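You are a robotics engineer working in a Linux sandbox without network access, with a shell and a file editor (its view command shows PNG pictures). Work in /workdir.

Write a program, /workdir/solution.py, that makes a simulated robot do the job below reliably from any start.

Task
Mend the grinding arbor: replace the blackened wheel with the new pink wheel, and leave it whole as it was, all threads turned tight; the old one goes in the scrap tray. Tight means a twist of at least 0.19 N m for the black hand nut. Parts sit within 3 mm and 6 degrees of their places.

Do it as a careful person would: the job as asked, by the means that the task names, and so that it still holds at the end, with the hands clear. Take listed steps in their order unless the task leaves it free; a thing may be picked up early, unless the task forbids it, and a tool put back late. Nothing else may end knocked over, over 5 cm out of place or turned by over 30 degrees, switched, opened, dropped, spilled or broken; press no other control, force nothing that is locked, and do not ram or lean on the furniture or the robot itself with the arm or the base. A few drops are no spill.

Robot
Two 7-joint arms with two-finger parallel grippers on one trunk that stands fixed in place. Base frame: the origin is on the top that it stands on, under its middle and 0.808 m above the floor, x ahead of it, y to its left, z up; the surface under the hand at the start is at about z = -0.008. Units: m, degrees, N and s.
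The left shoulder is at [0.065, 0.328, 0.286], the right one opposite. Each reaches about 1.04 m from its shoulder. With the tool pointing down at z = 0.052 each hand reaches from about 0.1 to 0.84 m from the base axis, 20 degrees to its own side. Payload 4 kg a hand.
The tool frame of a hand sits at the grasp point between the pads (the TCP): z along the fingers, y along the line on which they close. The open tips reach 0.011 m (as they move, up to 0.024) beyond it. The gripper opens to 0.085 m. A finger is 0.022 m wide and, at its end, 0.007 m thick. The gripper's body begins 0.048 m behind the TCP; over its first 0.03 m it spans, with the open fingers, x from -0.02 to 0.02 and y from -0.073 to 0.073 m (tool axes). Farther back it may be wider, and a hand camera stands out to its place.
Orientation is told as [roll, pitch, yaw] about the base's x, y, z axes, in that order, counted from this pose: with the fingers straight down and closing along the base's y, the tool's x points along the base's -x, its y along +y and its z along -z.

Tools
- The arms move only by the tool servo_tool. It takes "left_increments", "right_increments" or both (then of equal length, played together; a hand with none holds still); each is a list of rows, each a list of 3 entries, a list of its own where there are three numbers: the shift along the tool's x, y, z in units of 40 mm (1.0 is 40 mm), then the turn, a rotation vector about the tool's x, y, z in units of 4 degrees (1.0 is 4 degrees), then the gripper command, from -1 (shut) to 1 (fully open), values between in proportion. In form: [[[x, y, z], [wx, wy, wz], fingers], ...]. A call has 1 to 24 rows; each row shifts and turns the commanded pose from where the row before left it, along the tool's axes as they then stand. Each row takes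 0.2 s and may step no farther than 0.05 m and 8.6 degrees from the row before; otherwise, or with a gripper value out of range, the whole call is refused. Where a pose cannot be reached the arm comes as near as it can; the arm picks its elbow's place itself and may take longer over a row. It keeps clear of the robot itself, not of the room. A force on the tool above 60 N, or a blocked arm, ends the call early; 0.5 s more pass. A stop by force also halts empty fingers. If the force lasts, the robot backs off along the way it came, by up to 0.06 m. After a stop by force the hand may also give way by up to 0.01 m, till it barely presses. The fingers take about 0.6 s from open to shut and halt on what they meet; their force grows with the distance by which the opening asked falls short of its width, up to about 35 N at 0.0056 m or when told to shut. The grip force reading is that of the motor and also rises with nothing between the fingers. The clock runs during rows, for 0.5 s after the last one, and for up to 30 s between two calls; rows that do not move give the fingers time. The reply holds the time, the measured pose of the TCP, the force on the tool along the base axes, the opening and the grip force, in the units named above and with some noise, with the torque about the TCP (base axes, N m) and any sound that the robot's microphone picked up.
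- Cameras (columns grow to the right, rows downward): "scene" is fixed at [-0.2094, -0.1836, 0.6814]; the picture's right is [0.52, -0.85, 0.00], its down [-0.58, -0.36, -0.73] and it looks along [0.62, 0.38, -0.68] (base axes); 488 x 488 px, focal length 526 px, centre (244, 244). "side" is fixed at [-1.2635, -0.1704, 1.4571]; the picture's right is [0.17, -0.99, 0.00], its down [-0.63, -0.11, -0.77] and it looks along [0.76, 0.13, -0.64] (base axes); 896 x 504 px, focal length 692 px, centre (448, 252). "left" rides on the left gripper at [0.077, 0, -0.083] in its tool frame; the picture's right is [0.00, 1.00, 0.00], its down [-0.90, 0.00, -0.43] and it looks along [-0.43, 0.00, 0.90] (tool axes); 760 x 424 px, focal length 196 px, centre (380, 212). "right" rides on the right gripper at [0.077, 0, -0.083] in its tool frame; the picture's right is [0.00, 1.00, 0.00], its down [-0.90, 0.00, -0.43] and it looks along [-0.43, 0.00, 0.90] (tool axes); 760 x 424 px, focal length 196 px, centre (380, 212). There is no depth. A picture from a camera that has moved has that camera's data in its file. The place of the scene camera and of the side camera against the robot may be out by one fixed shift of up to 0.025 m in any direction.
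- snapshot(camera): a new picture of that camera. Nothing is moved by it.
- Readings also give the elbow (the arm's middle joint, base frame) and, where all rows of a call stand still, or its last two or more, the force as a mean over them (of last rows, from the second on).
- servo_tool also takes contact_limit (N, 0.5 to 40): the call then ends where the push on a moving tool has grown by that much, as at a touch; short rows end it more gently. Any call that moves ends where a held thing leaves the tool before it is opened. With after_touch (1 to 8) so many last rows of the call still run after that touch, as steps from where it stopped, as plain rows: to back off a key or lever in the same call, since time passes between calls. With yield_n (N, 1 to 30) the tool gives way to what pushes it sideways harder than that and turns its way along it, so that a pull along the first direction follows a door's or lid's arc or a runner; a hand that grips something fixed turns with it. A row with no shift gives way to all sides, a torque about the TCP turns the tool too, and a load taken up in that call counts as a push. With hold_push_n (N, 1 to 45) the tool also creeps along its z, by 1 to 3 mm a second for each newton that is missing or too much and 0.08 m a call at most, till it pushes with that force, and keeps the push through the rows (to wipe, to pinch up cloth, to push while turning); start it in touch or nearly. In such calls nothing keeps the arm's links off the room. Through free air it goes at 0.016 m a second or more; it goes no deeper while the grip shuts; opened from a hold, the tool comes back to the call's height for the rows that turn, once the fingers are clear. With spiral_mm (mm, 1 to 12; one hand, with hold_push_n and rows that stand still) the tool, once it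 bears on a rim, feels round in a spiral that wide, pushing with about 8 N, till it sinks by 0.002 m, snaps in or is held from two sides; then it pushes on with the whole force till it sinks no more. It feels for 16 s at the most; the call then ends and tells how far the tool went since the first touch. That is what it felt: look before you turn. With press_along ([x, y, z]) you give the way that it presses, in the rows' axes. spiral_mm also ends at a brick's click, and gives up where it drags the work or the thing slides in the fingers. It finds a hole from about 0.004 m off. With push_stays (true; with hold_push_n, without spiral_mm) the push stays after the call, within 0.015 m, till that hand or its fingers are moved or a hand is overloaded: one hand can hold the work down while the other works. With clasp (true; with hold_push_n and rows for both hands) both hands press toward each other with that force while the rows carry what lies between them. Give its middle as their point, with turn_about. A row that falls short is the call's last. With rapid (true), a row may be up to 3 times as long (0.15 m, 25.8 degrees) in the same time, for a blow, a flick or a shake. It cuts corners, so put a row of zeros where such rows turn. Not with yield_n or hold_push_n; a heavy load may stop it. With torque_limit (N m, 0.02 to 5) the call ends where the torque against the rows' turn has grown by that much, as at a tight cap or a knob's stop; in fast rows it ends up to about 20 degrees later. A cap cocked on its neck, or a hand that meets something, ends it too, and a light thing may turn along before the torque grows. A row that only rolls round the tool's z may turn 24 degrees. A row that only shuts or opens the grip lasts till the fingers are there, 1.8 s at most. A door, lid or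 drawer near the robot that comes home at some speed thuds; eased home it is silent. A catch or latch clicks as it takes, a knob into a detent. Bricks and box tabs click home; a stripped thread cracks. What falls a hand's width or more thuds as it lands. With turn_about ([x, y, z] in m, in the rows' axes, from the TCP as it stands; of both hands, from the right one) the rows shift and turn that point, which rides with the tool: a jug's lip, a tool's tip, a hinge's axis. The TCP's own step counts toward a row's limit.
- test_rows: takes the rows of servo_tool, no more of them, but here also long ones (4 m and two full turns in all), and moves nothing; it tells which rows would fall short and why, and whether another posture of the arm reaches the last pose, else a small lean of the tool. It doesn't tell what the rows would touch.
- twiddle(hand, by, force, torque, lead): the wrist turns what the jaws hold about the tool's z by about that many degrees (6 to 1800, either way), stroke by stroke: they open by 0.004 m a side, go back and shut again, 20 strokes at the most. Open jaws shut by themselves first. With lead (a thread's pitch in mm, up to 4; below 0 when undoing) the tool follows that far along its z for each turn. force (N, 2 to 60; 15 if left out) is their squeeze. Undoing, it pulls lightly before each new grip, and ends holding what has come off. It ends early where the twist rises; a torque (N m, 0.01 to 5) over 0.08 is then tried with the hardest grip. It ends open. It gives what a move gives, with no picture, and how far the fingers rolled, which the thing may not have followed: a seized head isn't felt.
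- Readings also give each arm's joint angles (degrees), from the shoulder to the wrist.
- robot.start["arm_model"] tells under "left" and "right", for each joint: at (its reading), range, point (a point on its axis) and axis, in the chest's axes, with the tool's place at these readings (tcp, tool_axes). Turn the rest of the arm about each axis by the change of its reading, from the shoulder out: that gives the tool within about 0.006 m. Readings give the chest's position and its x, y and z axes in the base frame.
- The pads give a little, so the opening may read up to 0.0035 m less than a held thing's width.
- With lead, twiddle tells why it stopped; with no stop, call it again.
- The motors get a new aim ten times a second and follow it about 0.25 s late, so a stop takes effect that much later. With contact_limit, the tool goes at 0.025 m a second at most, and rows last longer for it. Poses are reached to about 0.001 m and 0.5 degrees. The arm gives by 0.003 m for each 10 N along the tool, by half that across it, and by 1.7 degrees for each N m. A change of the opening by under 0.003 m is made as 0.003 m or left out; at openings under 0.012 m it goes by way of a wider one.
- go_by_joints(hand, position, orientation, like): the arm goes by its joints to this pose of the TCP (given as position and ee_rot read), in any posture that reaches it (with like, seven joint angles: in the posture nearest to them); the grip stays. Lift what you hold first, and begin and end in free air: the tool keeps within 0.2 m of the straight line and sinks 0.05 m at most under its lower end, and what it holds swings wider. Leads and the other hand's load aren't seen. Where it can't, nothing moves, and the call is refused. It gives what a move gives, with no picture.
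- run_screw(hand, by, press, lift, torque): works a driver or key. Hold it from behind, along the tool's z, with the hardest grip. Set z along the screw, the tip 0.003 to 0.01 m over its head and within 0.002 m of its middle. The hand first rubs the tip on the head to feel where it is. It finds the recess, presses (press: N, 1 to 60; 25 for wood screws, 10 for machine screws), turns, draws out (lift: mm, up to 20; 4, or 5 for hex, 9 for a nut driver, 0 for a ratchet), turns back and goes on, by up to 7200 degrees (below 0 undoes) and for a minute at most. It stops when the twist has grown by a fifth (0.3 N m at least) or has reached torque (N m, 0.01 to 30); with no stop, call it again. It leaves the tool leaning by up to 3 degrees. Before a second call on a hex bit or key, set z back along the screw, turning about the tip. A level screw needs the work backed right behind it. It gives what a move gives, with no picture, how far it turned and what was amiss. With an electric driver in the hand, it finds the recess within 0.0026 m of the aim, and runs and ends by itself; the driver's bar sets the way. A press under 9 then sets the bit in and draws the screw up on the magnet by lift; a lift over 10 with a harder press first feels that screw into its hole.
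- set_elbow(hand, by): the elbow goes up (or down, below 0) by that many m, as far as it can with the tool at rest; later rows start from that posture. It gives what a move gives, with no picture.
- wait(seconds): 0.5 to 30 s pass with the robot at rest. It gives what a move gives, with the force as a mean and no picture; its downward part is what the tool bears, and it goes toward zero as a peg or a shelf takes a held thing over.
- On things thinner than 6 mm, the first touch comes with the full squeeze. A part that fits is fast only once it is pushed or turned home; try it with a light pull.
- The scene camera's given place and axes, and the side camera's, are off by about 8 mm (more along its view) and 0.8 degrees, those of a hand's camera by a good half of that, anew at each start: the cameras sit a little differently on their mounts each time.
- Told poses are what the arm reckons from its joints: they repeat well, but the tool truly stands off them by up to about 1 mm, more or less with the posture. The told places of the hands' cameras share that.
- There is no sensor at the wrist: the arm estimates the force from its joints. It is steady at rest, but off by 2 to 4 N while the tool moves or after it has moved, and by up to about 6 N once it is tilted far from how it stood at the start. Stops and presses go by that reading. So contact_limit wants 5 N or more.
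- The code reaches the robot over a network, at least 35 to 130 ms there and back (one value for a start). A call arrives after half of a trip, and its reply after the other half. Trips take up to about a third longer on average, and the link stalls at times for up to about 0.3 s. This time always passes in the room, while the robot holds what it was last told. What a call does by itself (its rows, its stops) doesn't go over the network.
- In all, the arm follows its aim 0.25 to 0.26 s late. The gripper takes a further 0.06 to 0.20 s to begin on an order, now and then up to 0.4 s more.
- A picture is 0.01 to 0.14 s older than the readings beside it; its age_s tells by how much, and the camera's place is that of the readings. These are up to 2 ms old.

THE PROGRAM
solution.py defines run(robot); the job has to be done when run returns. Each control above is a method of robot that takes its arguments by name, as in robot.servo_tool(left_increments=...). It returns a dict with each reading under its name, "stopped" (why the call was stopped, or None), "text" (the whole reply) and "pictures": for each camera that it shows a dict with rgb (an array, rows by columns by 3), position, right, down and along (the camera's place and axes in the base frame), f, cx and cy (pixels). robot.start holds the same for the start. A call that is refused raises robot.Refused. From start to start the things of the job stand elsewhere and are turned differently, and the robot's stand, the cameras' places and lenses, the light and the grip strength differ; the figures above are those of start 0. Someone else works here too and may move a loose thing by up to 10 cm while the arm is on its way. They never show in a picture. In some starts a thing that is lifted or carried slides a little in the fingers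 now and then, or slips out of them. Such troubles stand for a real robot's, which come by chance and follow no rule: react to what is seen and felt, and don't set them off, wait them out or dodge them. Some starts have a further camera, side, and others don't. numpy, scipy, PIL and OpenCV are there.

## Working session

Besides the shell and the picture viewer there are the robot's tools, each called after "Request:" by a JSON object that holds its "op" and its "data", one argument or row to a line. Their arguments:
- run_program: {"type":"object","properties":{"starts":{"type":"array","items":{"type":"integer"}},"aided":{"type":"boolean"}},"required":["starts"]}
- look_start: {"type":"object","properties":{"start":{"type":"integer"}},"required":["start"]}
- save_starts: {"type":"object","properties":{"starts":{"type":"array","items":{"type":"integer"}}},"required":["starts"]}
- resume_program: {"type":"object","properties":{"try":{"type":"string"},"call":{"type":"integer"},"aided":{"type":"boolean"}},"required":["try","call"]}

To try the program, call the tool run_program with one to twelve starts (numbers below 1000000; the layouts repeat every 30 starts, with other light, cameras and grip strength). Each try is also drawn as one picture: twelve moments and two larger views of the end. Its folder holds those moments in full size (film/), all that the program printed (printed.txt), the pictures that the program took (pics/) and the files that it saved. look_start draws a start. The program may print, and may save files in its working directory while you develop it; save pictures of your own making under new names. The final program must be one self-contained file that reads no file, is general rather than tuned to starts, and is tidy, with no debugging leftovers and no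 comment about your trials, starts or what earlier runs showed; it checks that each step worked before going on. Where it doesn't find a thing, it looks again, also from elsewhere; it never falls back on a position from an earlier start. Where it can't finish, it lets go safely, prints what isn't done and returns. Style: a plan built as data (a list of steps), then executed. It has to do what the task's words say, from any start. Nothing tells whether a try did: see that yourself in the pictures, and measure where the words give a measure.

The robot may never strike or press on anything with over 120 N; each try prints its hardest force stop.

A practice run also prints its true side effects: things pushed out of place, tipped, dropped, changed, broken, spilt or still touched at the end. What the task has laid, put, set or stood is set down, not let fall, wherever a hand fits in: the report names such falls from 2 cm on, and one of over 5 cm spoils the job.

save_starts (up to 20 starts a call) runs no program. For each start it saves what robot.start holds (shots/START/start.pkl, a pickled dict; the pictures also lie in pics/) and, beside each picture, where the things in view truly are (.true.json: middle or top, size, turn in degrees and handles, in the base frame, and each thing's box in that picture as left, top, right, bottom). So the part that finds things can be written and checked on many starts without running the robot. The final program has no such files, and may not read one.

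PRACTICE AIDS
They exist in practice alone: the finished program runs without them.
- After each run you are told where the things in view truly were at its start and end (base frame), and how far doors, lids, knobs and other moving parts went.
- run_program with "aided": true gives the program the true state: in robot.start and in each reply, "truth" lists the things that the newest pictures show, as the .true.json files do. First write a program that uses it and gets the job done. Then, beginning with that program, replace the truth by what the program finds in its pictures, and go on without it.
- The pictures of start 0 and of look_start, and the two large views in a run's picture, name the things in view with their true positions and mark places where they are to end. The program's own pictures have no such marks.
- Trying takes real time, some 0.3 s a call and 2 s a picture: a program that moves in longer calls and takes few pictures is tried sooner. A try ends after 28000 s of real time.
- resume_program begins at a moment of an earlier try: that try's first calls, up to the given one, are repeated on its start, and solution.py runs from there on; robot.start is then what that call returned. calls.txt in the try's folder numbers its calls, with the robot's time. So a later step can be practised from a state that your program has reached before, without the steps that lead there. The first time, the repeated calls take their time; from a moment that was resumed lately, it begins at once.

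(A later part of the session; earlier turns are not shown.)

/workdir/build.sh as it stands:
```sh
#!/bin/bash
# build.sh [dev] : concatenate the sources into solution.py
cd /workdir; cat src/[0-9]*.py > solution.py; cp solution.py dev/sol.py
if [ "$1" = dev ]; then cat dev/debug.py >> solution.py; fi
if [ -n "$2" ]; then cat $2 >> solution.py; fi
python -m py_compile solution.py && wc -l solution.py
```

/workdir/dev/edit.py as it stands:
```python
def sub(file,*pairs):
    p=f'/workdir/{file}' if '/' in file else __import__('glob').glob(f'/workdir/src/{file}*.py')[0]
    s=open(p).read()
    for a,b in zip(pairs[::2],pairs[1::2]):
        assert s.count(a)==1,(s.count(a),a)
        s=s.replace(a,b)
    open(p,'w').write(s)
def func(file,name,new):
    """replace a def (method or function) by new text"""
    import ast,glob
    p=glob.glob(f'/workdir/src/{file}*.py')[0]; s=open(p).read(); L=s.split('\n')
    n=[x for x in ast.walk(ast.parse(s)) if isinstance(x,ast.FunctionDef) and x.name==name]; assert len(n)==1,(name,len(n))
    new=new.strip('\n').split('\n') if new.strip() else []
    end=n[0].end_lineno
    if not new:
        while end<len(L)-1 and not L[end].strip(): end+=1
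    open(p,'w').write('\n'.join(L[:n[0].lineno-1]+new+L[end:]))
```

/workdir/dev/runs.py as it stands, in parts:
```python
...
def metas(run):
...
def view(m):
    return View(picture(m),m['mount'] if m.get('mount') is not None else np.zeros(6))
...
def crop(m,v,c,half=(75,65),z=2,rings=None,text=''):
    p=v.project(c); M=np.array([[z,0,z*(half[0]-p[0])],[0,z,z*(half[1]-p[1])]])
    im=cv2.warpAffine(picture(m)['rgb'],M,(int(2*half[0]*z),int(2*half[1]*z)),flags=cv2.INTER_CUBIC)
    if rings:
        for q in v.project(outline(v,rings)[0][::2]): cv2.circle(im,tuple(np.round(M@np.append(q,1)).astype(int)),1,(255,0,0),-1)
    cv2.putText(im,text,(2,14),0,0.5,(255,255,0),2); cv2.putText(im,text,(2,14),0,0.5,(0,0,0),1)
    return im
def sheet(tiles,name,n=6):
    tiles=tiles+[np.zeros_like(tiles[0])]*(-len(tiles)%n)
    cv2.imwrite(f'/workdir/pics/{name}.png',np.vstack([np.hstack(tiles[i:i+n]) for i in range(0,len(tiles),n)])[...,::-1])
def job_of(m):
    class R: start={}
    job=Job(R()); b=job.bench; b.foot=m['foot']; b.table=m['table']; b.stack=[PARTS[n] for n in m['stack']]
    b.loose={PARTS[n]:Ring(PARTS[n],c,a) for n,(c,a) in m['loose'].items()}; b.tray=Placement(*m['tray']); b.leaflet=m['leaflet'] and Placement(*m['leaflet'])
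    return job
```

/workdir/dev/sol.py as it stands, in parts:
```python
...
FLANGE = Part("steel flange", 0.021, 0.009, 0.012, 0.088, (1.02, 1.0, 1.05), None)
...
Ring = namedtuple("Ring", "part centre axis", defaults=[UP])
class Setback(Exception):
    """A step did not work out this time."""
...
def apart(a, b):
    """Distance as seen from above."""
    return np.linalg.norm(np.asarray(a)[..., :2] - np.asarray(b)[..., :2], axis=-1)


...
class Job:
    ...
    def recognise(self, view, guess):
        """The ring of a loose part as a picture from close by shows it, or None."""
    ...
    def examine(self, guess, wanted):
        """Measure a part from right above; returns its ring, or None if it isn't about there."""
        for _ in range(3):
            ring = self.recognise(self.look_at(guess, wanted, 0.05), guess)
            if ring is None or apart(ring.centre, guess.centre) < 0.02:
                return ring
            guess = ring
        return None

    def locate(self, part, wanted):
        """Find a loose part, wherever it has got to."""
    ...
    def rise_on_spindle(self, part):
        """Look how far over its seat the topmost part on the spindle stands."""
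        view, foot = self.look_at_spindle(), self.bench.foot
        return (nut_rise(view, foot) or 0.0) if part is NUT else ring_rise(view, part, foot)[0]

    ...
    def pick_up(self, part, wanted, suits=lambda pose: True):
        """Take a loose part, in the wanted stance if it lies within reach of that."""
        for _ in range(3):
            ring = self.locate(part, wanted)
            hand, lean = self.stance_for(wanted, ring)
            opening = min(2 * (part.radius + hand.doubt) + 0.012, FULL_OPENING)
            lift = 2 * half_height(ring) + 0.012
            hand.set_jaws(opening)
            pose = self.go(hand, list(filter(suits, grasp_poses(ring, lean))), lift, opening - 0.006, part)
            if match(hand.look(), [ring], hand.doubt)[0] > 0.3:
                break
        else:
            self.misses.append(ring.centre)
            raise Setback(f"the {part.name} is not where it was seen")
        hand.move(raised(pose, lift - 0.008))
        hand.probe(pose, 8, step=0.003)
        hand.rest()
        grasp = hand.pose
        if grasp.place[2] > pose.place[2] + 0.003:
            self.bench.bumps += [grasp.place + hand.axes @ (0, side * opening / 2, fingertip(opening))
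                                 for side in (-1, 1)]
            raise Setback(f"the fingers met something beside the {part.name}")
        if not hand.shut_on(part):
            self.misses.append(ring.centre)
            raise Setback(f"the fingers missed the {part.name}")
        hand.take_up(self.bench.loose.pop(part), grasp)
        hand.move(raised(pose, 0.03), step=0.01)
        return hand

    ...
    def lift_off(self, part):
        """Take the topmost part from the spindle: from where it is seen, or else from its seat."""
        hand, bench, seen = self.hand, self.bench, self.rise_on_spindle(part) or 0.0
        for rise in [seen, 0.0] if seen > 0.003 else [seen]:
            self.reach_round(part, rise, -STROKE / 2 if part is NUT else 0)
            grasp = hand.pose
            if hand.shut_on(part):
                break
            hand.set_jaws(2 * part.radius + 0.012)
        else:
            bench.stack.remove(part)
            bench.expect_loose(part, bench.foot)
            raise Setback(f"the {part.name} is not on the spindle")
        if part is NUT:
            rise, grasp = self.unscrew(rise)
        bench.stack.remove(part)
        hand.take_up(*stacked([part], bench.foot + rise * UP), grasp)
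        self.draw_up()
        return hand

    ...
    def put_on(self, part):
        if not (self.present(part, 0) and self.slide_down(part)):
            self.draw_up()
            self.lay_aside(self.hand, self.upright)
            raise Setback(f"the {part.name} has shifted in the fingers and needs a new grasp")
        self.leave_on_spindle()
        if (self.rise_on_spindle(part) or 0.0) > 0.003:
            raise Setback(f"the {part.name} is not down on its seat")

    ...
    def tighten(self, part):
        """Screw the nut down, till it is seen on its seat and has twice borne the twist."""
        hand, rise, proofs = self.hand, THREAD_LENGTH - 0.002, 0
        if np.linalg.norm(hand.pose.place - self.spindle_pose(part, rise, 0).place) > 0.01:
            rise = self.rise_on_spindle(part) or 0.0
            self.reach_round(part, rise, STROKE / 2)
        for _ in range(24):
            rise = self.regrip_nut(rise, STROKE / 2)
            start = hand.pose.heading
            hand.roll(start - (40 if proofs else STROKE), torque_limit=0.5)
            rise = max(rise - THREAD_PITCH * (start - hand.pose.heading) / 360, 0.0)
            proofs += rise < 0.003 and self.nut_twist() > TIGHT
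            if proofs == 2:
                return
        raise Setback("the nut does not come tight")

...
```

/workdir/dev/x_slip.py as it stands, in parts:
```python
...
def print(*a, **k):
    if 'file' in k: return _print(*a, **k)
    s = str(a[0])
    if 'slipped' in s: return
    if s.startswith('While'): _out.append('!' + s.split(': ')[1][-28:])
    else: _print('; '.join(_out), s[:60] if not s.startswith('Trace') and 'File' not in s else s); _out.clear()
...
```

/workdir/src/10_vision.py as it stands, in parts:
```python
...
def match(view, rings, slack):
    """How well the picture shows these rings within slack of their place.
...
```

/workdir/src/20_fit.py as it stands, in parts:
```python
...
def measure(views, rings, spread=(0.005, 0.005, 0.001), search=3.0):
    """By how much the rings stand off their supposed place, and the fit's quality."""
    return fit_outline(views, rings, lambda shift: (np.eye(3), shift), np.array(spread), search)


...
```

View /workdir/pics/seat.png

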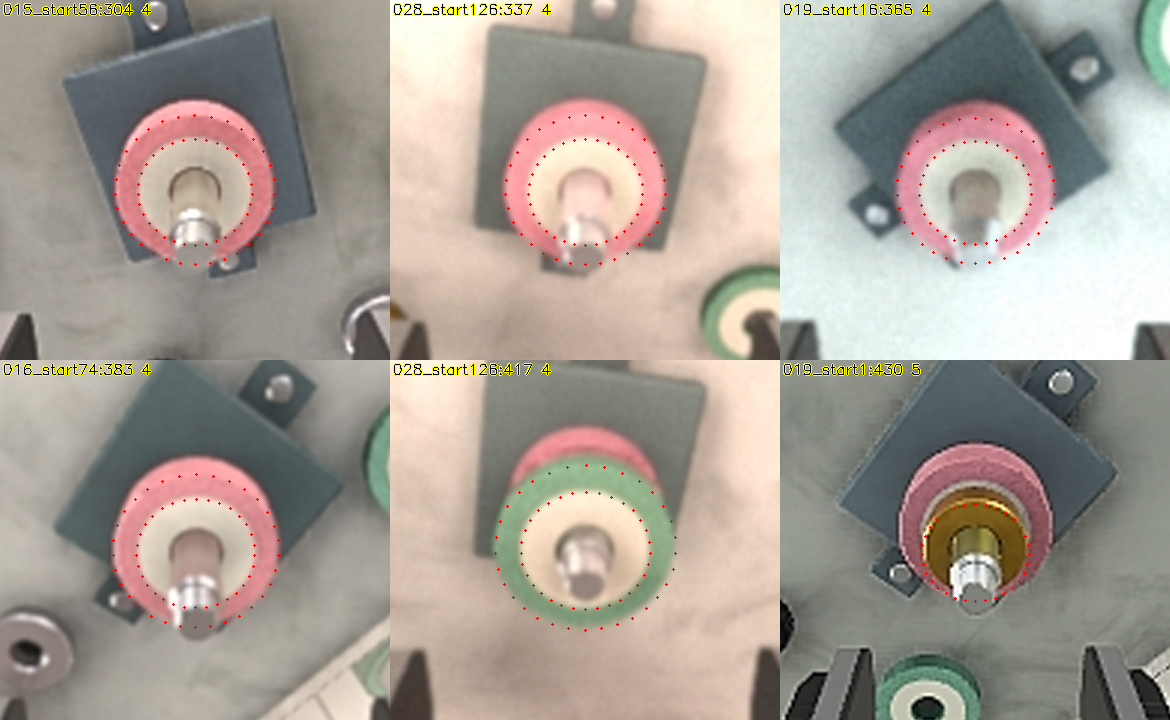

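```bash
cd /workdir/dev; python - <<'EOF'
from edit import *
sub('50','''        if (self.rise_on_spindle(part) or 0.0) > 0.003:
            raise Setback(f"the {part.name} is not down''','''        if self.rise_on_spindle(part) > 0.0055:
            raise Setback(f"the {part.name} is not down''',
'''self.hand, self.bench, self.rise_on_spindle(part) or 0.0''','''self.hand, self.bench, self.rise_on_spindle(part)''',
'''            rise = self.rise_on_spindle(part) or 0.0
''','''            rise = self.rise_on_spindle(part)
''')
EOF
cd ..; ./build.sh; cd dev; sed -n 110,202p ../src/10_vision.py; cat > t_pre.py <<'EOF'
from runs import *
tiles=[];R=[]
for run in sorted(os.listdir('/workdir/runs')):
    if run<'013' or not os.path.exists(f'/workdir/runs/{run}/meta.pkl'): continue
    for m in metas(run):
        if m['where'].endswith('pick_up/look') and m.get('loose'):
            try: n,(c,a)=min(m['loose'].items(),key=lambda kv:apart(kv[1][0],m['pose'][0]))
            except Exception: continue
            if 'flange' not in n: continue
            v=view(m); ring=Ring(FLANGE,c,a); d=0.003 if np.any(m['mount']) else 0.01
            off=[ring._replace(centre=c+m['axes'][:,0]*k) for k in (0.045,0.06,0.02,0.01)]
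            R.append((match(v,[ring],d)[0],measure([v],[ring])[1],max(match(v,[o],d)[0] for o in off),max(measure([v],[o])[1] for o in off),m,v,ring))
R.sort(key=lambda r:r[0]); np.set_printoptions(precision=2)
for k in range(4): print(np.array([r[k] for r in R]))
sheet([crop(r[4],r[5],r[6].centre,half=(50,45),z=3,text='%s %.2f'%(r[4]['run'],r[0])) for r in R[:8]],'pre',4)
EOF
python t_pre.py
```

```text
1715 solution.py
        colour, met = np.array(ring.part.colour), cast(ring, view.eye, rays)
        if ring.part is FLANGE and len(rings) == 1 and np.any(met == FACE):
            # Polished steel is as bright as whatever it mirrors.
            colour *= np.clip(np.median(read_pixels(view.shades[..., 0], pixels[met == FACE])), 0.45, 1.2)
        palette = np.array([colour, [0.25] * 3, 0.45 * colour, 0.8 * colour, colour,
                            ring.part.label or colour])
        image[met != MISS] = palette[met[met != MISS]]
    return cv2.GaussianBlur(shades(image), (0, 0), 0.9)


def match(view, rings, slack):
    """How well the picture shows these rings within slack of their place.

    Returns the likeness (1 at best) and the level shift that gives it.
    """
    top = rings[-1].centre
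    turn = np.linspace(0, 360, 12, endpoint=False)
    around = np.array([toward(angle) for angle in turn])
    # The flange hardly differs from the table, so its bore has to tell, not what lies round it.
    margin = -0.003 if [ring.part for ring in rings] == [FLANGE] else 0.008
    hull = np.concatenate([
        ring.centre + around * (ring.part.radius + margin) + side * UP * half_height(ring)
        for ring in rings for side in (-1, 1)])
    corners = view.project(hull)
    low = np.maximum(np.floor(corners.min(axis=0)), 0).astype(int)
    high = np.minimum(np.ceil(corners.max(axis=0)) + 1, view.size).astype(int)
    if not view.shows(top) or np.any(high - low < 6) or np.any(high - low > 260):
        return 0.0, np.zeros(3)
    pixels = np.stack(np.meshgrid(np.arange(low[0], high[0]), np.arange(low[1], high[1])), -1)
    pattern = paint(view, rings, pixels)
    play = int(np.ceil(slack * view.scale(top)))
    first, last = np.maximum(low - play, 0), np.minimum(high + play, view.size)
    window = view.shades[first[1]:last[1], first[0]:last[0]]
    _, likeness, _, (x, y) = cv2.minMaxLoc(cv2.matchTemplate(window, pattern, cv2.TM_CCOEFF_NORMED))
    seen = window[y:y + pattern.shape[0], x:x + pattern.shape[1]]
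    contrast = np.sqrt(seen.var(axis=(0, 1)).sum() / (pattern.var(axis=(0, 1)).sum() + 1e-9))
    shift = view.ground(view.project(top) + first + (x, y) - low, top[2]) - top
    return likeness * min(1.0, contrast / 0.5, 2.5 / (contrast + 1e-9)), shift


def half_height(ring):
    """How far a ring reaches above and below its middle."""
    upright = abs(ring.axis[2])
    return ring.part.height / 2 * upright + ring.part.radius * np.sqrt(max(0.0, 1 - upright ** 2))


def blob_of(part):
    """The colour and the radius of the blob by which a part catches the eye."""
    return (BORE_COLOUR, part.bore) if part is FLANGE else (part.colour, part.radius)


def colour_spots(view, part, centre, reach, z):
    """Places at the level z where the picture has the part's blob, the best first."""
    step = 0.003
    grid = level_grid(centre, reach, step, z)
    seen = view.sample(view.shades, grid)
    colour, size = blob_of(part)
    alike = np.exp(-np.sum(((seen - shades(colour)) / [0.4, 0.25, 0.25]) ** 2, axis=-1))
    alike *= view.shows(grid)
    blob = (ndimage.gaussian_filter(alike, 0.75 * size / step)
            - ndimage.gaussian_filter(alike, 1.6 * size / step))
    peaks = (blob == ndimage.maximum_filter(blob, 9)) & (blob > 0.003)
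    return grid[peaks][np.argsort(-blob[peaks])]


def sightings(views, part, build, z, centre, reach, possible=lambda view, place: True, least=0.5):
    """Likely places of a thing as (likeness in each view, place), the best first.

    part gives the colour to look for, at the level z; build(place) gives the
    rings that the thing consists of; possible tells whether a view can show it at a place.
    """
    groups = []
    for number, view in enumerate(views):
        spots = (spot for spot in colour_spots(view, part, centre, reach, z) if possible(view, spot))
        for spot in islice(spots, 6):
            spot = spot + match(view, build(spot), 0.9 * blob_of(part)[1])[1]
            likeness, shift = match(view, build(spot), 0.004)
            place = spot + shift
            if likeness < least or not possible(view, place):
                continue
            group = next((g for g in groups if apart(g[0][2], place) < 0.052), None)
            if group is None:
                groups.append([(number, likeness, place)])
            elif all(entry[0] != number for entry in group):
                group.append((number, likeness, place))
    found = []
    for group in groups:
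        numbers, likeness, places = zip(*group)
        weights = [1 / np.sum((views[n].eye - p) ** 2) ** 2 for n, p in zip(numbers, places)]
        found.append((np.array(likeness), np.average(places, axis=0, weights=weights)))
    return sorted(found, key=lambda entry: -np.sum((entry[0] - least) ** 2))


[0.44 0.44 0.44 0.44 0.45 0.47 0.48 0.52 0.53 0.61 0.61 0.65 0.72 0.72 0.72 0.72 0.73 0.75 0.76 0.77 0.77 0.77 0.79 0.8  0.81 0.81 0.82 0.83 0.85 0.85 0.86 0.86 0.87 0.87]
[0.36 0.54 0.44 0.41 0.55 0.66 0.49 0.7  0.55 0.59 0.57 0.47 0.64 0.58 0.55 0.7  0.49 0.49 0.58 0.75 0.7  0.45 0.62 0.62 0.65 0.76 0.79 0.65 0.91 0.86 0.66 0.8  0.76 0.75]
[0.47 0.36 0.36 0.36 0.42 0.49 0.46 0.47 0.39 0.53 0.51 0.56 0.47 0.46 0.52 0.49 0.51 0.42 0.57 0.49 0.47 0.35 0.36 0.45 0.36 0.3  0.37 0.31 0.25 0.36 0.39 0.29 0.35 0.28]
[0.2  0.16 0.18 0.16 0.2  0.2  0.2  0.24 0.28 0.21 0.2  0.2  0.25 0.29 0.35 0.24 0.21 0.25 0.16 0.26 0.21 0.27 0.38 0.19 0.2  0.27 0.3  0.24 0.29 0.27 0.23 0.2  0.24 0.27]
```

View /workdir/pics/pre.png

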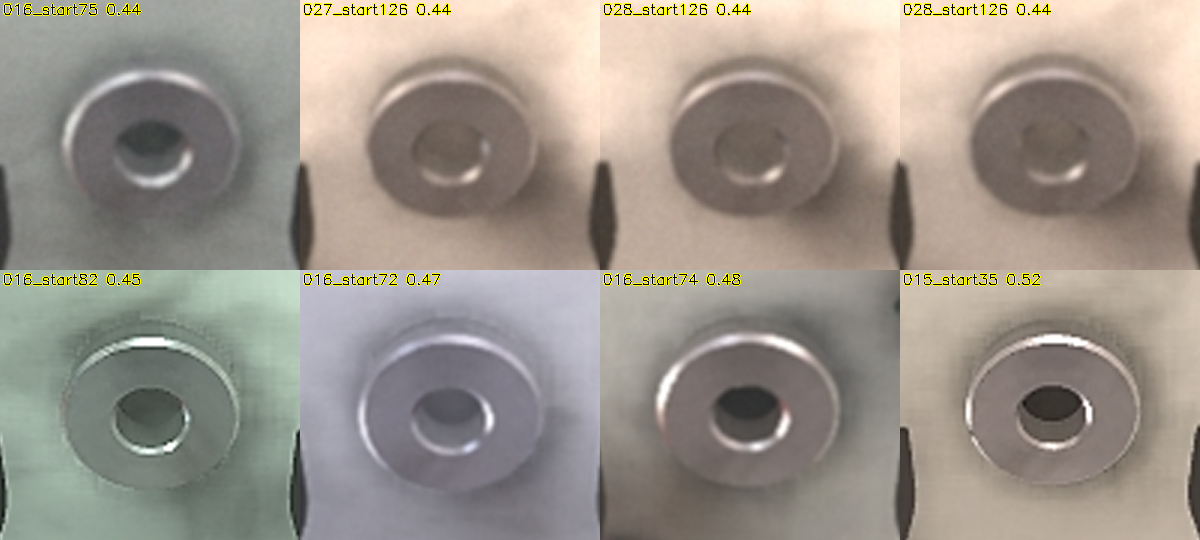

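```bash
cd /workdir/dev; python - <<'EOF'
from edit import *
sub('50','''        for _ in range(3):
            ring = self.locate(part, wanted)''','''        for least_likeness in (0.3, 0.2, 0.1):
            ring = self.locate(part, wanted)''','''hand.doubt)[0] > 0.3:''','''hand.doubt)[0] > least_likeness:''')
EOF
cd ..; ./build.sh; cd dev; cat > t_fl.py <<'EOF'
from runs import *
R=[]
for run in sorted(os.listdir('/workdir/runs')):
    if run<'013' or not os.path.exists(f'/workdir/runs/{run}/meta.pkl'): continue
    ms=metas(run)
    for m0,m in zip(ms,ms[1:]):
        if m['where'].endswith('pick_up/look') and m.get('loose') and 'examine' in m0['where']:
            try: n,(c,a)=min(m['loose'].items(),key=lambda kv:apart(kv[1][0],m['pose'][0]))
            except Exception: continue
            if 'flange' not in n or abs(a[2])<0.99: continue
            v=view(m0); ring=Ring(FLANGE,c,a); job=job_of(m0)
            r=job.recognise(v,job.bench.loose[FLANGE]._replace(centre=c+[0.002,0,0]))
            R.append((match(v,[ring],0.004)[0],measure([v],[ring],(0.005,)*3)[1],-1 if r is None else apart(r.centre,c)*1000,m0,v,ring))
R.sort(key=lambda r:r[0]); np.set_printoptions(precision=2)
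for k in range(3): print(np.array([r[k] for r in R]))
sheet([crop(r[3],r[4],r[5].centre,half=(50,45),z=3,text='%s %.2f'%(r[3]['run'],r[0])) for r in R[:8]],'pre',4)
EOF
python t_fl.py
```

```text
1715 solution.py
[0.72 0.72 0.76 0.76 0.77 0.77 0.77 0.78 0.79 0.79 0.8  0.8  0.8  0.8  0.8  0.8  0.8  0.81 0.81 0.82 0.82 0.83 0.84 0.84 0.84 0.84 0.86 0.86]
[0.68 0.74 0.61 0.66 0.55 0.77 0.69 0.68 0.91 0.66 0.88 0.56 0.66 0.72 1.   0.7  0.59 0.51 0.79 0.73 0.6  0.74 0.75 0.65 0.73 0.67 0.69 0.64]
[0.7  1.06 0.   0.   0.   0.   0.   0.33 0.   0.   0.   0.   0.   0.   0.   0.   0.   0.01 0.01 0.   0.   0.   0.   0.   0.   0.   0.   0.  ]
```

View /workdir/pics/pre.png

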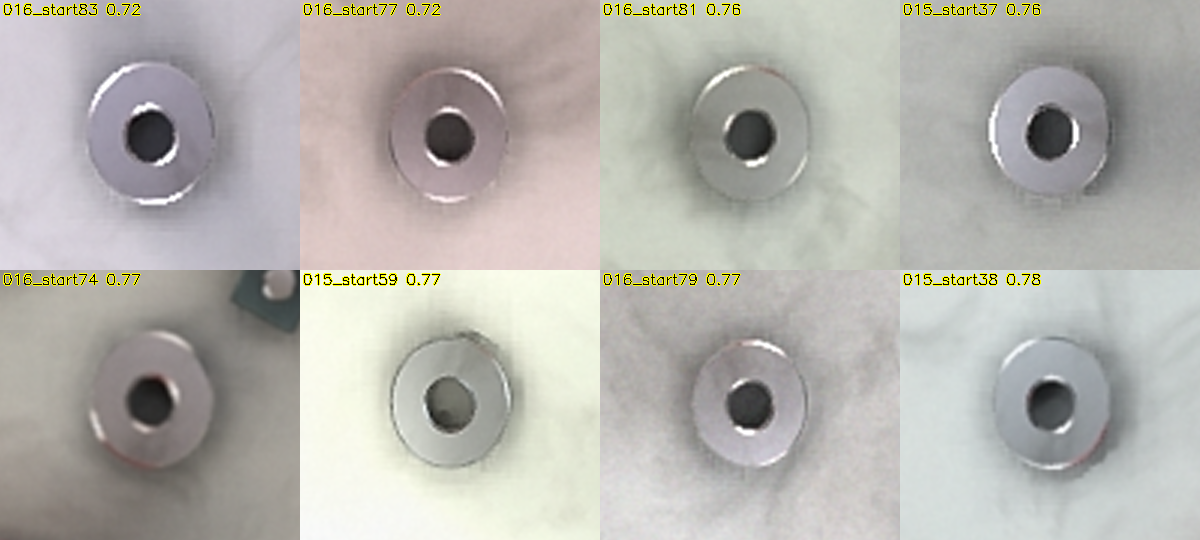

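```bash
cd /workdir; ./build.sh; md5sum solution.py; rm -rf dev/src_bak4; cp -r src dev/src_bak4; python -m pyflakes solution.py 2>/dev/null; awk 'length>120' solution.py | wc -l; tail -12 solution.py
```

```text
1715 solution.py
cfd5487107a084bbb58c9988595f24d4  solution.py
0
    Step(Job.stand_clear, None, "take the hands away"),
]


def run(robot):
    job = Job(robot)
    for number, step in enumerate(PLAN):
        if not job.carry_out(step):
            job.give_up()
            print("Not done: " + "; ".join(step.words for step in PLAN[number:]) + ".")
            return
    print("The arbor is mended and the blackened wheel is in the scrap tray.")
```

Request:
{"op": "run_program", "data": {
  "starts": [134,135,136,137,138,139,140,141,142,143,144,145]
}}

```text
start 134: the program ran to its end; ended at 742 s after 477 calls; force stops 0; side effects: none; picture: runs/029_start134/film.png
truly, at the start (base frame, m): pink wheel middle [0.666, 0.025, 0.002], turned 32.0 degrees; thin green wheel middle [0.573, -0.08, 0.074], turned 170.0 degrees; steel flange middle [0.573, -0.08, 0.086], turned 170.0 degrees; black hand nut middle [0.573, -0.08, 0.1], turned 170.0 degrees; blackened wheel middle [0.573, -0.08, 0.044], turned 170.0 degrees; scrap top [0.344, -0.007, -0.004], turned -176.0 degrees; leaflet middle [0.484, -0.263, 0.124], turned 162.0 degrees; scrap tray middle [0.344, -0.007, 0.007], turned -176.0 degrees
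truly, at the end (base frame, m): pink wheel middle [0.573, -0.081, 0.044], turned 83.0 degrees; thin green wheel middle [0.573, -0.08, 0.074], turned 170.0 degrees; steel flange middle [0.573, -0.08, 0.086], turned 154.0 degrees; black hand nut middle [0.573, -0.08, 0.1], turned -66.0 degrees; blackened wheel middle [0.344, -0.008, 0.006], turned 164.0 degrees; scrap top [0.344, -0.007, -0.004], turned -176.0 degrees; leaflet middle [0.484, -0.263, 0.124], turned 162.0 degrees
The arbor is mended and the blackened wheel is in the scrap tray.

start 135: the program ran to its end; ended at 828 s after 570 calls; force stops 0; side effects: none; picture: runs/029_start135/film.png
truly, at the start (base frame, m): pink wheel middle [0.798, 0.119, 0.01], turned 77.0 degrees; thin green wheel middle [0.57, -0.027, 0.082], turned 177.0 degrees; steel flange middle [0.57, -0.027, 0.094], turned 177.0 degrees; black hand nut middle [0.57, -0.027, 0.108], turned 177.0 degrees; blackened wheel middle [0.57, -0.027, 0.052], turned 177.0 degrees; scrap top [0.272, 0.069, 0.004], turned 177.0 degrees; scrap tray middle [0.272, 0.069, 0.015], turned 177.0 degrees
truly, at the end (base frame, m): pink wheel middle [0.571, -0.027, 0.052], turned 19.0 degrees; thin green wheel middle [0.571, -0.027, 0.082], turned -157.0 degrees; steel flange middle [0.571, -0.027, 0.094], turned 176.0 degrees; black hand nut middle [0.57, -0.027, 0.108], turned 157.0 degrees; blackened wheel middle [0.272, 0.069, 0.014], turned -168.0 degrees; scrap top [0.272, 0.069, 0.004], turned 177.0 degrees; leaflet middle [0.663, -0.343, 0.133], turned 162.0 degrees
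While trying to put on the pink wheel: the pink wheel slipped out of the fingers.
While trying to put the green wheel back: the thin green wheel slipped out of the fingers.
The arbor is mended and the blackened wheel is in the scrap tray.

start 136: the program ran to its end; ended at 815 s after 540 calls; force stops 0; side effects: none; picture: runs/029_start136/film.png
truly, at the start (base frame, m): pink wheel middle [0.25, -0.023, 0.006], turned 126.0 degrees; wide brass spacer middle [0.377, -0.064, 0.065], turned -13.0 degrees; thin green wheel middle [0.377, -0.064, 0.078], turned -13.0 degrees; steel flange middle [0.377, -0.064, 0.09], turned -13.0 degrees; black hand nut middle [0.377, -0.064, 0.104], turned -13.0 degrees; blackened wheel middle [0.377, -0.064, 0.048], turned -13.0 degrees; scrap top [0.604, -0.1, 0.0], turned -4.0 degrees; leaflet middle [0.494, 0.18, 0.128], turned -1.0 degrees; scrap tray middle [0.604, -0.1, 0.011], turned -4.0 degrees; coarse blue wheel middle [0.127, 0.056, 0.004], turned -13.0 degrees
truly, at the end (base frame, m): pink wheel middle [0.377, -0.064, 0.048], turned 121.0 degrees; wide brass spacer middle [0.377, -0.064, 0.065], turned -13.0 degrees; thin green wheel middle [0.377, -0.064, 0.078], turned -13.0 degrees; steel flange middle [0.377, -0.064, 0.09], turned -133.0 degrees; black hand nut middle [0.377, -0.064, 0.104], turned 29.0 degrees; blackened wheel middle [0.604, -0.1, 0.01], turned -8.0 degrees; scrap top [0.604, -0.1, 0.0], turned -4.0 degrees; leaflet middle [0.494, 0.18, 0.128], turned -1.0 degrees
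While trying to put the flange back: the steel flange slipped out of the fingers.
While trying to put the flange back: the steel flange has shifted in the fingers and needs a new grasp.
The arbor is mended and the blackened wheel is in the scrap tray.

start 137: the program ran to its end; ended at 749 s after 489 calls; force stops 0; side effects: none; picture: runs/029_start137/film.png
truly, at the start (base frame, m): pink wheel middle [0.272, 0.057, 0.004], turned 20.0 degrees; wide brass spacer middle [0.433, 0.041, 0.063], turned 10.0 degrees; thin green wheel middle [0.433, 0.041, 0.076], turned 10.0 degrees; steel flange middle [0.433, 0.041, 0.088], turned 10.0 degrees; black hand nut middle [0.433, 0.041, 0.103], turned 10.0 degrees; blackened wheel middle [0.433, 0.041, 0.046], turned 10.0 degrees; scrap top [0.641, 0.081, -0.002], turned 38.0 degrees; leaflet middle [0.449, 0.259, 0.127], turned 6.0 degrees
truly, at the end (base frame, m): pink wheel middle [0.433, 0.041, 0.046], turned -33.0 degrees; wide brass spacer middle [0.433, 0.041, 0.063], turned 100.0 degrees; thin green wheel middle [0.433, 0.041, 0.076], turned -5.0 degrees; steel flange middle [0.433, 0.041, 0.088], turned -49.0 degrees; black hand nut middle [0.433, 0.041, 0.103], turned 126.0 degrees; blackened wheel middle [0.64, 0.079, 0.008], turned 33.0 degrees; scrap top [0.641, 0.081, -0.002], turned 38.0 degrees; leaflet middle [0.449, 0.259, 0.127], turned 6.0 degrees
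The arbor is mended and the blackened wheel is in the scrap tray.

start 138: the program ran to its end; ended at 749 s after 488 calls; force stops 0; side effects: none; picture: runs/029_start138/film.png
truly, at the start (base frame, m): pink wheel middle [0.318, 0.212, 0.004], turned 86.0 degrees; thin green wheel middle [0.278, 0.069, 0.076], turned -95.0 degrees; steel flange middle [0.278, 0.069, 0.088], turned -95.0 degrees; black hand nut middle [0.278, 0.069, 0.103], turned -95.0 degrees; blackened wheel middle [0.278, 0.069, 0.046], turned -95.0 degrees; scrap top [0.127, -0.182, -0.002], turned -72.0 degrees; leaflet middle [0.504, -0.029, 0.127], turned -81.0 degrees; coarse blue wheel middle [0.36, 0.334, 0.002], turned -95.0 degrees
truly, at the end (base frame, m): pink wheel middle [0.278, 0.069, 0.046], turned -159.0 degrees; wide brass spacer middle [0.278, 0.069, 0.063], turned -95.0 degrees; thin green wheel middle [0.278, 0.069, 0.076], turned -95.0 degrees; steel flange middle [0.278, 0.069, 0.088], turned -95.0 degrees; black hand nut middle [0.278, 0.069, 0.103], turned 26.0 degrees; blackened wheel middle [0.127, -0.182, 0.008], turned -59.0 degrees; scrap top [0.127, -0.182, -0.002], turned -72.0 degrees
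The arbor is mended and the blackened wheel is in the scrap tray.

start 139: the program ran to its end; ended at 806 s after 535 calls; force stops 0; side effects: none; picture: runs/029_start139/film.png
truly, at the start (base frame, m): pink wheel middle [0.17, 0.319, 0.008], turned 51.0 degrees; thin green wheel middle [0.237, 0.095, 0.08], turned -80.0 degrees; steel flange middle [0.237, 0.095, 0.092], turned -80.0 degrees; black hand nut middle [0.237, 0.095, 0.107], turned -80.0 degrees; blackened wheel middle [0.237, 0.095, 0.05], turned -80.0 degrees; scrap top [0.311, -0.181, 0.002], turned -105.0 degrees; leaflet middle [0.499, 0.264, 0.131], turned -76.0 degrees; scrap tray middle [0.311, -0.181, 0.013], turned -105.0 degrees; coarse blue wheel middle [0.25, 0.371, 0.006], turned -80.0 degrees
truly, at the end (base frame, m): pink wheel middle [0.237, 0.095, 0.05], turned -47.0 degrees; wide brass spacer middle [0.238, 0.095, 0.067], turned -6.0 degrees; thin green wheel middle [0.237, 0.095, 0.08], turned -65.0 degrees; steel flange middle [0.237, 0.095, 0.092], turned -154.0 degrees; black hand nut middle [0.237, 0.095, 0.107], turned 45.0 degrees; blackened wheel middle [0.311, -0.18, 0.012], turned -73.0 degrees; scrap top [0.311, -0.181, 0.002], turned -105.0 degrees
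The arbor is mended and the blackened wheel is in the scrap tray.

start 140: the program ran to its end; ended at 826 s after 565 calls; force stops 0; side effects: none; picture: runs/029_start140/film.png
truly, at the start (base frame, m): pink wheel middle [0.095, 0.228, 0.003], turned -7.0 degrees; wide brass spacer middle [0.283, 0.074, 0.062], turned -86.0 degrees; thin green wheel middle [0.283, 0.074, 0.075], turned -86.0 degrees; steel flange middle [0.283, 0.074, 0.087], turned -86.0 degrees; black hand nut middle [0.283, 0.074, 0.102], turned -86.0 degrees; blackened wheel middle [0.283, 0.074, 0.045], turned -86.0 degrees; scrap top [0.172, -0.176, -0.003], turned -122.0 degrees; leaflet middle [0.542, 0.228, 0.126], turned -93.0 degrees; coarse blue wheel middle [0.326, 0.347, 0.001], turned -86.0 degrees
truly, at the end (base frame, m): pink wheel middle [0.283, 0.074, 0.045], turned -25.0 degrees; wide brass spacer middle [0.283, 0.073, 0.062], turned -86.0 degrees; thin green wheel middle [0.283, 0.073, 0.075], turned -87.0 degrees; steel flange middle [0.283, 0.074, 0.087], turned -87.0 degrees; black hand nut middle [0.283, 0.074, 0.102], turned -135.0 degrees; blackened wheel middle [0.172, -0.176, 0.007], turned -97.0 degrees; scrap top [0.172, -0.176, -0.003], turned -122.0 degrees
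The arbor is mended and the blackened wheel is in the scrap tray.

start 141: the program ran to its end; ended at 765 s after 534 calls; force stops 0; side effects: none; picture: runs/029_start141/film.png
truly, at the start (base frame, m): pink wheel middle [0.219, -0.039, 0.003], turned 102.0 degrees; thin green wheel middle [0.424, 0.063, 0.075], turned 12.0 degrees; steel flange middle [0.424, 0.063, 0.087], turned 12.0 degrees; black hand nut middle [0.424, 0.063, 0.102], turned 12.0 degrees; blackened wheel middle [0.424, 0.063, 0.045], turned 12.0 degrees; scrap top [0.628, -0.008, -0.003], turned -7.0 degrees; leaflet middle [0.443, 0.334, 0.126], turned 12.0 degrees; scrap tray middle [0.628, -0.008, 0.008], turned -7.0 degrees
truly, at the end (base frame, m): pink wheel middle [0.424, 0.063, 0.045], turned -16.0 degrees; wide brass spacer middle [0.424, 0.063, 0.062], turned 10.0 degrees; thin green wheel middle [0.424, 0.063, 0.075], turned 12.0 degrees; steel flange middle [0.424, 0.062, 0.087], turned 12.0 degrees; black hand nut middle [0.424, 0.063, 0.102], turned 22.0 degrees; blackened wheel middle [0.628, -0.006, 0.007], turned 10.0 degrees; scrap top [0.628, -0.008, -0.003], turned -7.0 degrees; leaflet middle [0.443, 0.334, 0.126], turned 12.0 degrees
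The arbor is mended and the blackened wheel is in the scrap tray.

start 142: the program ran to its end; ended at 847 s after 580 calls; force stops 0; side effects: none; picture: runs/029_start142/film.png
truly, at the start (base frame, m): pink wheel middle [0.178, 0.176, 0.01], turned 42.0 degrees; wide brass spacer middle [0.247, 0.071, 0.069], turned -83.0 degrees; thin green wheel middle [0.247, 0.071, 0.082], turned -83.0 degrees; steel flange middle [0.247, 0.071, 0.094], turned -83.0 degrees; black hand nut middle [0.247, 0.071, 0.108], turned -83.0 degrees; blackened wheel middle [0.247, 0.071, 0.052], turned -83.0 degrees; scrap top [0.225, -0.151, 0.004], turned -117.0 degrees; leaflet middle [0.543, 0.209, 0.133], turned -88.0 degrees; scrap tray middle [0.225, -0.151, 0.015], turned -117.0 degrees; coarse blue wheel middle [0.274, 0.346, 0.008], turned -83.0 degrees
truly, at the end (base frame, m): pink wheel middle [0.247, 0.071, 0.052], turned 31.0 degrees; wide brass spacer middle [0.247, 0.071, 0.069], turned -83.0 degrees; thin green wheel middle [0.247, 0.071, 0.082], turned -82.0 degrees; steel flange middle [0.247, 0.071, 0.094], turned -43.0 degrees; black hand nut middle [0.247, 0.071, 0.108], turned -18.0 degrees; blackened wheel middle [0.225, -0.152, 0.014], turned -72.0 degrees; scrap top [0.225, -0.151, 0.004], turned -117.0 degrees
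While trying to take off the flange: the steel flange slipped out of the fingers.
While trying to put the flange back: the steel flange slipped out of the fingers.
The arbor is mended and the blackened wheel is in the scrap tray.

start 143: the program ran to its end; ended at 745 s after 488 calls; force stops 0; side effects: none; picture: runs/029_start143/film.png
truly, at the start (base frame, m): pink wheel middle [0.62, 0.043, 0.005], turned -14.0 degrees; wide brass spacer middle [0.507, -0.007, 0.064], turned 179.0 degrees; thin green wheel middle [0.507, -0.007, 0.077], turned 179.0 degrees; steel flange middle [0.507, -0.007, 0.089], turned 179.0 degrees; black hand nut middle [0.507, -0.007, 0.103], turned 179.0 degrees; blackened wheel middle [0.507, -0.007, 0.047], turned 179.0 degrees; scrap top [0.246, 0.031, -0.001], turned -171.0 degrees; leaflet middle [0.533, -0.269, 0.127], turned 166.0 degrees; scrap tray middle [0.246, 0.031, 0.01], turned -171.0 degrees
truly, at the end (base frame, m): pink wheel middle [0.507, -0.006, 0.047], turned -36.0 degrees; wide brass spacer middle [0.507, -0.007, 0.064], turned 179.0 degrees; thin green wheel middle [0.507, -0.007, 0.077], turned 179.0 degrees; steel flange middle [0.507, -0.007, 0.089], turned -166.0 degrees; black hand nut middle [0.507, -0.007, 0.103], turned -148.0 degrees; blackened wheel middle [0.245, 0.031, 0.009], turned 171.0 degrees; scrap top [0.246, 0.031, -0.001], turned -171.0 degrees; leaflet middle [0.533, -0.269, 0.127], turned 166.0 degrees
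The arbor is mended and the blackened wheel is in the scrap tray.

start 144: the program ran to its end; ended at 777 s after 502 calls; force stops 0; side effects: ga worn was dropped, not set down; picture: runs/029_start144/film.png
truly, at the start (base frame, m): pink wheel middle [0.681, -0.015, 0.009], turned -91.0 degrees; wide brass spacer middle [0.541, -0.06, 0.068], turned 170.0 degrees; thin green wheel middle [0.541, -0.06, 0.081], turned 170.0 degrees; steel flange middle [0.541, -0.06, 0.093], turned 170.0 degrees; black hand nut middle [0.541, -0.06, 0.107], turned 170.0 degrees; blackened wheel middle [0.541, -0.06, 0.051], turned 170.0 degrees; scrap top [0.281, -0.041, 0.003], turned 150.0 degrees; leaflet middle [0.576, -0.281, 0.131], turned 170.0 degrees; scrap tray middle [0.281, -0.041, 0.014], turned 150.0 degrees
truly, at the end (base frame, m): pink wheel middle [0.541, -0.06, 0.051], turned -62.0 degrees; wide brass spacer middle [0.541, -0.06, 0.068], turned 170.0 degrees; thin green wheel middle [0.541, -0.06, 0.081], turned -175.0 degrees; steel flange middle [0.541, -0.06, 0.093], turned 170.0 degrees; black hand nut middle [0.541, -0.06, 0.107], turned 157.0 degrees; blackened wheel middle [0.32, -0.034, 0.013], turned 145.0 degrees; scrap top [0.285, -0.037, 0.003], turned 151.0 degrees; leaflet middle [0.576, -0.281, 0.131], turned 170.0 degrees
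While trying to put the blackened wheel in the scrap tray: the blackened wheel found no proper rest.
While trying to put the blackened wheel in the scrap tray: the blackened wheel found no proper rest.
While trying to put the blackened wheel in the scrap tray: the blackened wheel slipped out of the fingers.
The arbor is mended and the blackened wheel is in the scrap tray.

start 145: the program ran to its end; ended at 798 s after 546 calls; force stops 0; side effects: none; picture: runs/029_start145/film.png
truly, at the start (base frame, m): pink wheel middle [0.636, 0.107, 0.005], turned -176.0 degrees; wide brass spacer middle [0.541, -0.04, 0.064], turned 170.0 degrees; thin green wheel middle [0.541, -0.04, 0.077], turned 170.0 degrees; steel flange middle [0.541, -0.04, 0.089], turned 170.0 degrees; black hand nut middle [0.541, -0.04, 0.103], turned 170.0 degrees; blackened wheel middle [0.541, -0.04, 0.047], turned 170.0 degrees; scrap top [0.367, 0.032, -0.001], turned 153.0 degrees; leaflet middle [0.445, -0.24, 0.127], turned 164.0 degrees; scrap tray middle [0.367, 0.032, 0.01], turned 153.0 degrees
truly, at the end (base frame, m): 
While trying to put the spacer back: the brass spacer slipped out of the fingers.
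While trying to put the flange back: the steel flange slipped out of the fingers.
The arbor is mended and the blackened wheel is in the scrap tray.
```

View /workdir/runs/029_start144/film.png

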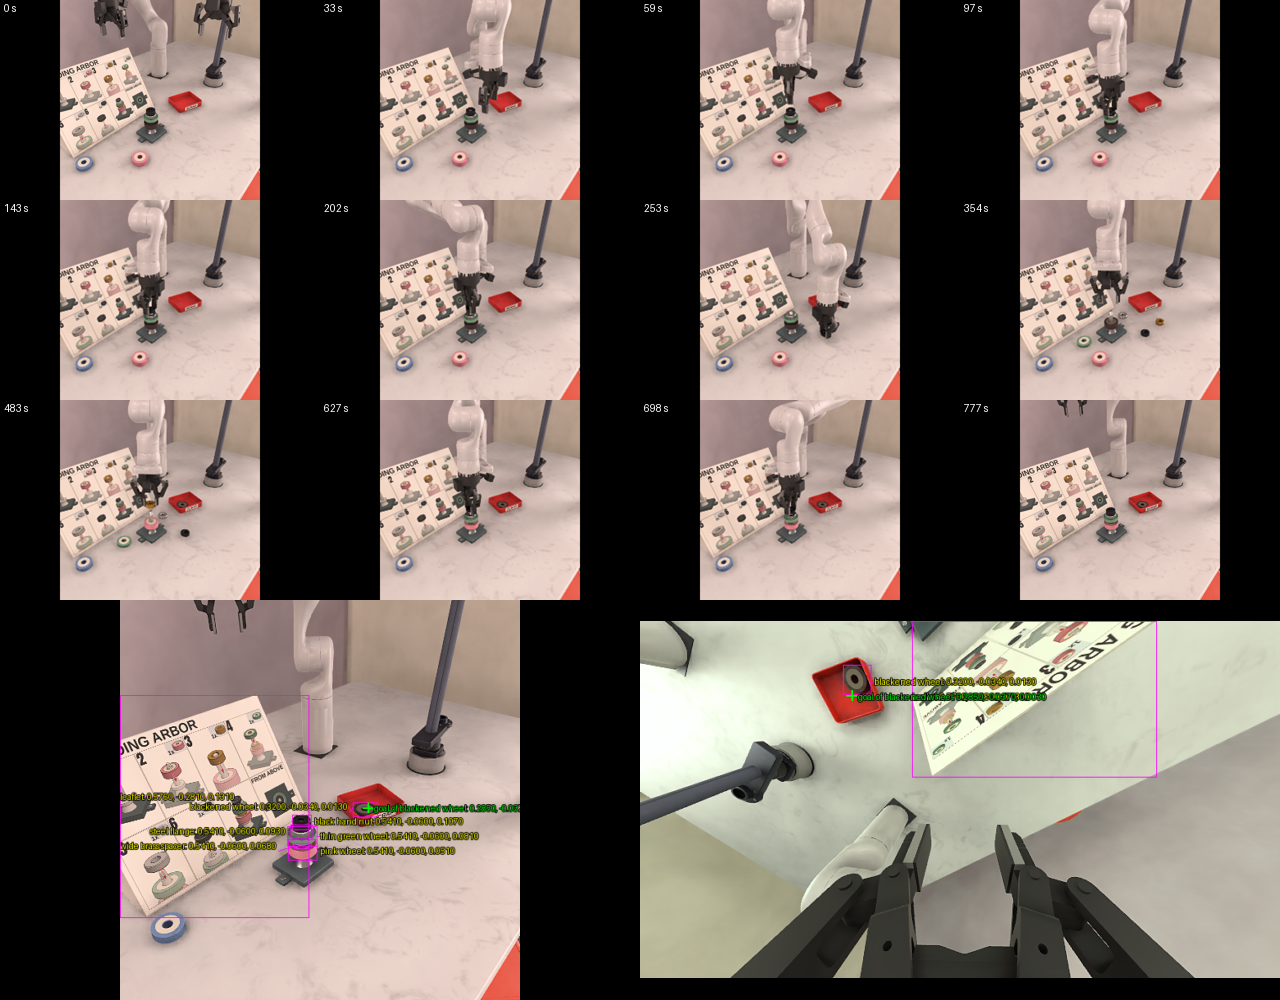

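View /workdir/runs/029_start145/film.png

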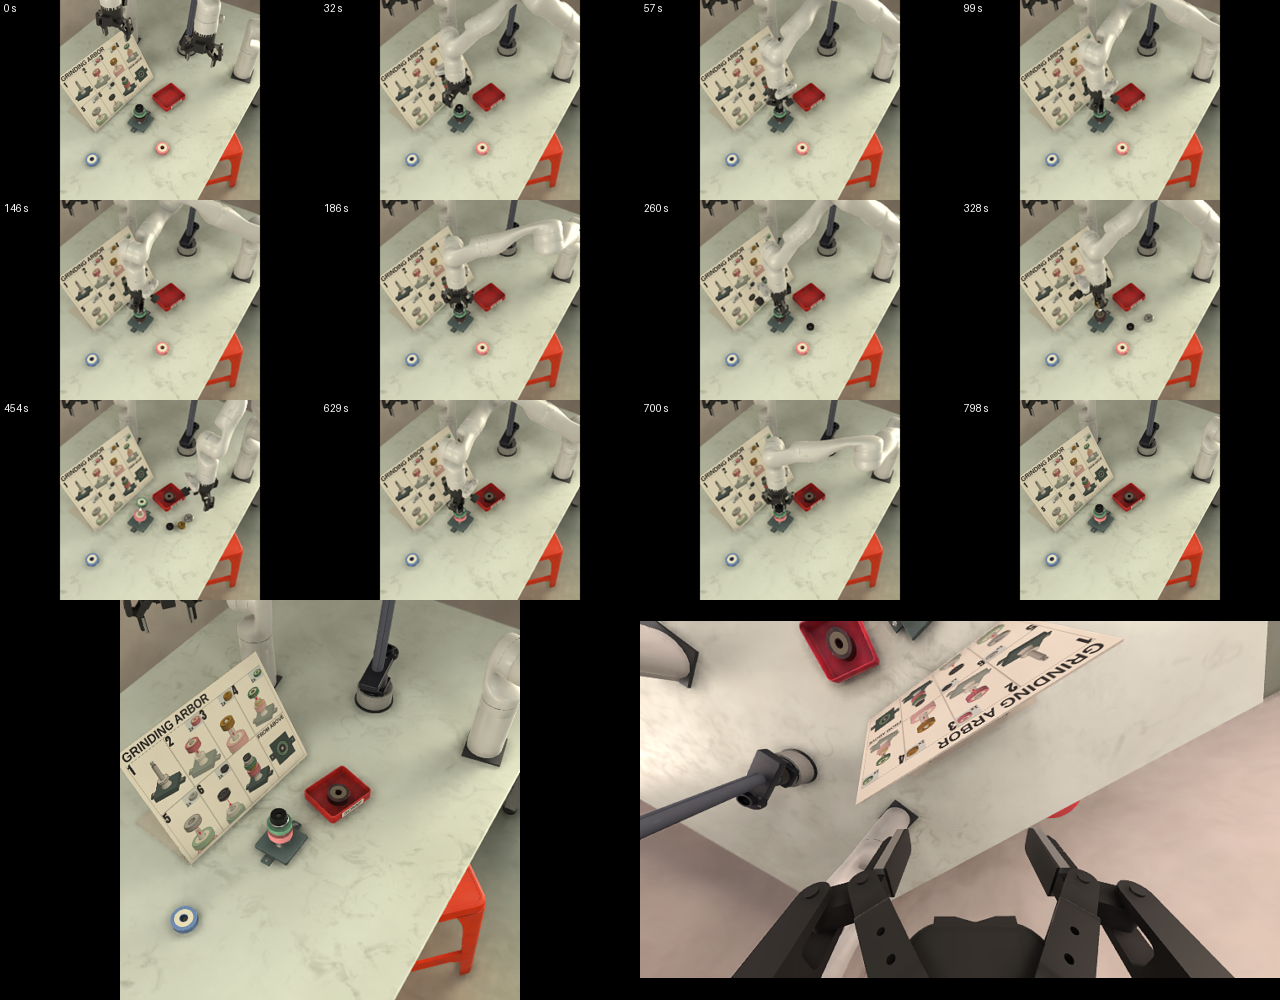

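```bash
cd /workdir/runs/029_start144; ls pics/*.png | xargs -n1 basename | tr '\n' ' '; sed -n 222,275p calls.txt | cut -c1-150
```

```text
000_left.png 000_right.png 000_scene.png 000_side.png 008_right.png 010_left.png 011_scene.png 012_side.png 021_right.png 026_right.png 030_right.png 035_right.png 040_right.png 044_right.png 049_right.png 064_right.png 083_right.png 093_right.png 103_right.png 114_right.png 125_right.png 136_right.png 146_right.png 157_right.png 167_right.png 173_right.png 186_right.png 196_right.png 208_right.png 218_right.png 230_right.png 240_right.png 252_right.png 261_right.png 267_right.png 277_right.png 288_right.png 297_right.png 301_right.png 306_right.png 312_right.png 319_right.png 332_right.png 336_right.png 341_right.png 347_right.png 354_right.png 364_right.png 368_right.png 373_right.png 380_right.png 386_right.png 399_right.png 403_right.png 408_right.png 414_right.png 420_right.png 431_right.png 435_right.png 440_right.png 446_right.png 454_right.png 462_right.png 469_right.png 477_right.png 486_right.png 494_right.png 502_right.png 511_right.png 519_right.png 532_right.png 544_right.png 222 366.1 s servo_tool
223 367.2 s wait
224 367.3 s snapshot
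225 372.5 s servo_tool
226 372.7 s test_rows
227 376.2 s servo_tool
228 377.4 s wait
229 377.4 s snapshot
230 377.6 s test_rows
231 380.2 s servo_tool
232 381.0 s servo_tool
233 384.0 s servo_tool
234 385.6 s servo_tool
235 388.4 s servo_tool
236 388.6 s test_rows
237 391.0 s servo_tool
238 392.1 s wait
239 392.2 s snapshot
240 392.3 s test_rows
241 395.1 s servo_tool
242 395.9 s servo_tool
243 398.8 s servo_tool
244 400.4 s servo_tool
245 403.0 s servo_tool
246 403.2 s test_rows
247 405.6 s servo_tool
248 406.6 s wait
249 406.7 s snapshot
250 406.9 s test_rows
251 408.7 s servo_tool
252 410.3 s servo_tool
253 413.1 s servo_tool
254 413.2 s test_rows
255 415.4 s servo_tool
256 416.5 s wait
257 416.6 s snapshot
258 416.7 s test_rows
259 420.7 s servo_tool
260 421.8 s wait
261 421.9 s snapshot
262 423.0 s servo_tool
263 423.1 s test_rows
264 425.5 s servo_tool
265 426.6 s wait
266 426.7 s snapshot
267 427.5 s servo_tool
268 429.9 s servo_tool
269 431.0 s wait
270 432.5 s servo_tool
271 433.6 s wait
272 433.6 s snapshot
273 435.2 s servo_tool
274 435.4 s test_rows
275 438.4 s servo_tool
```

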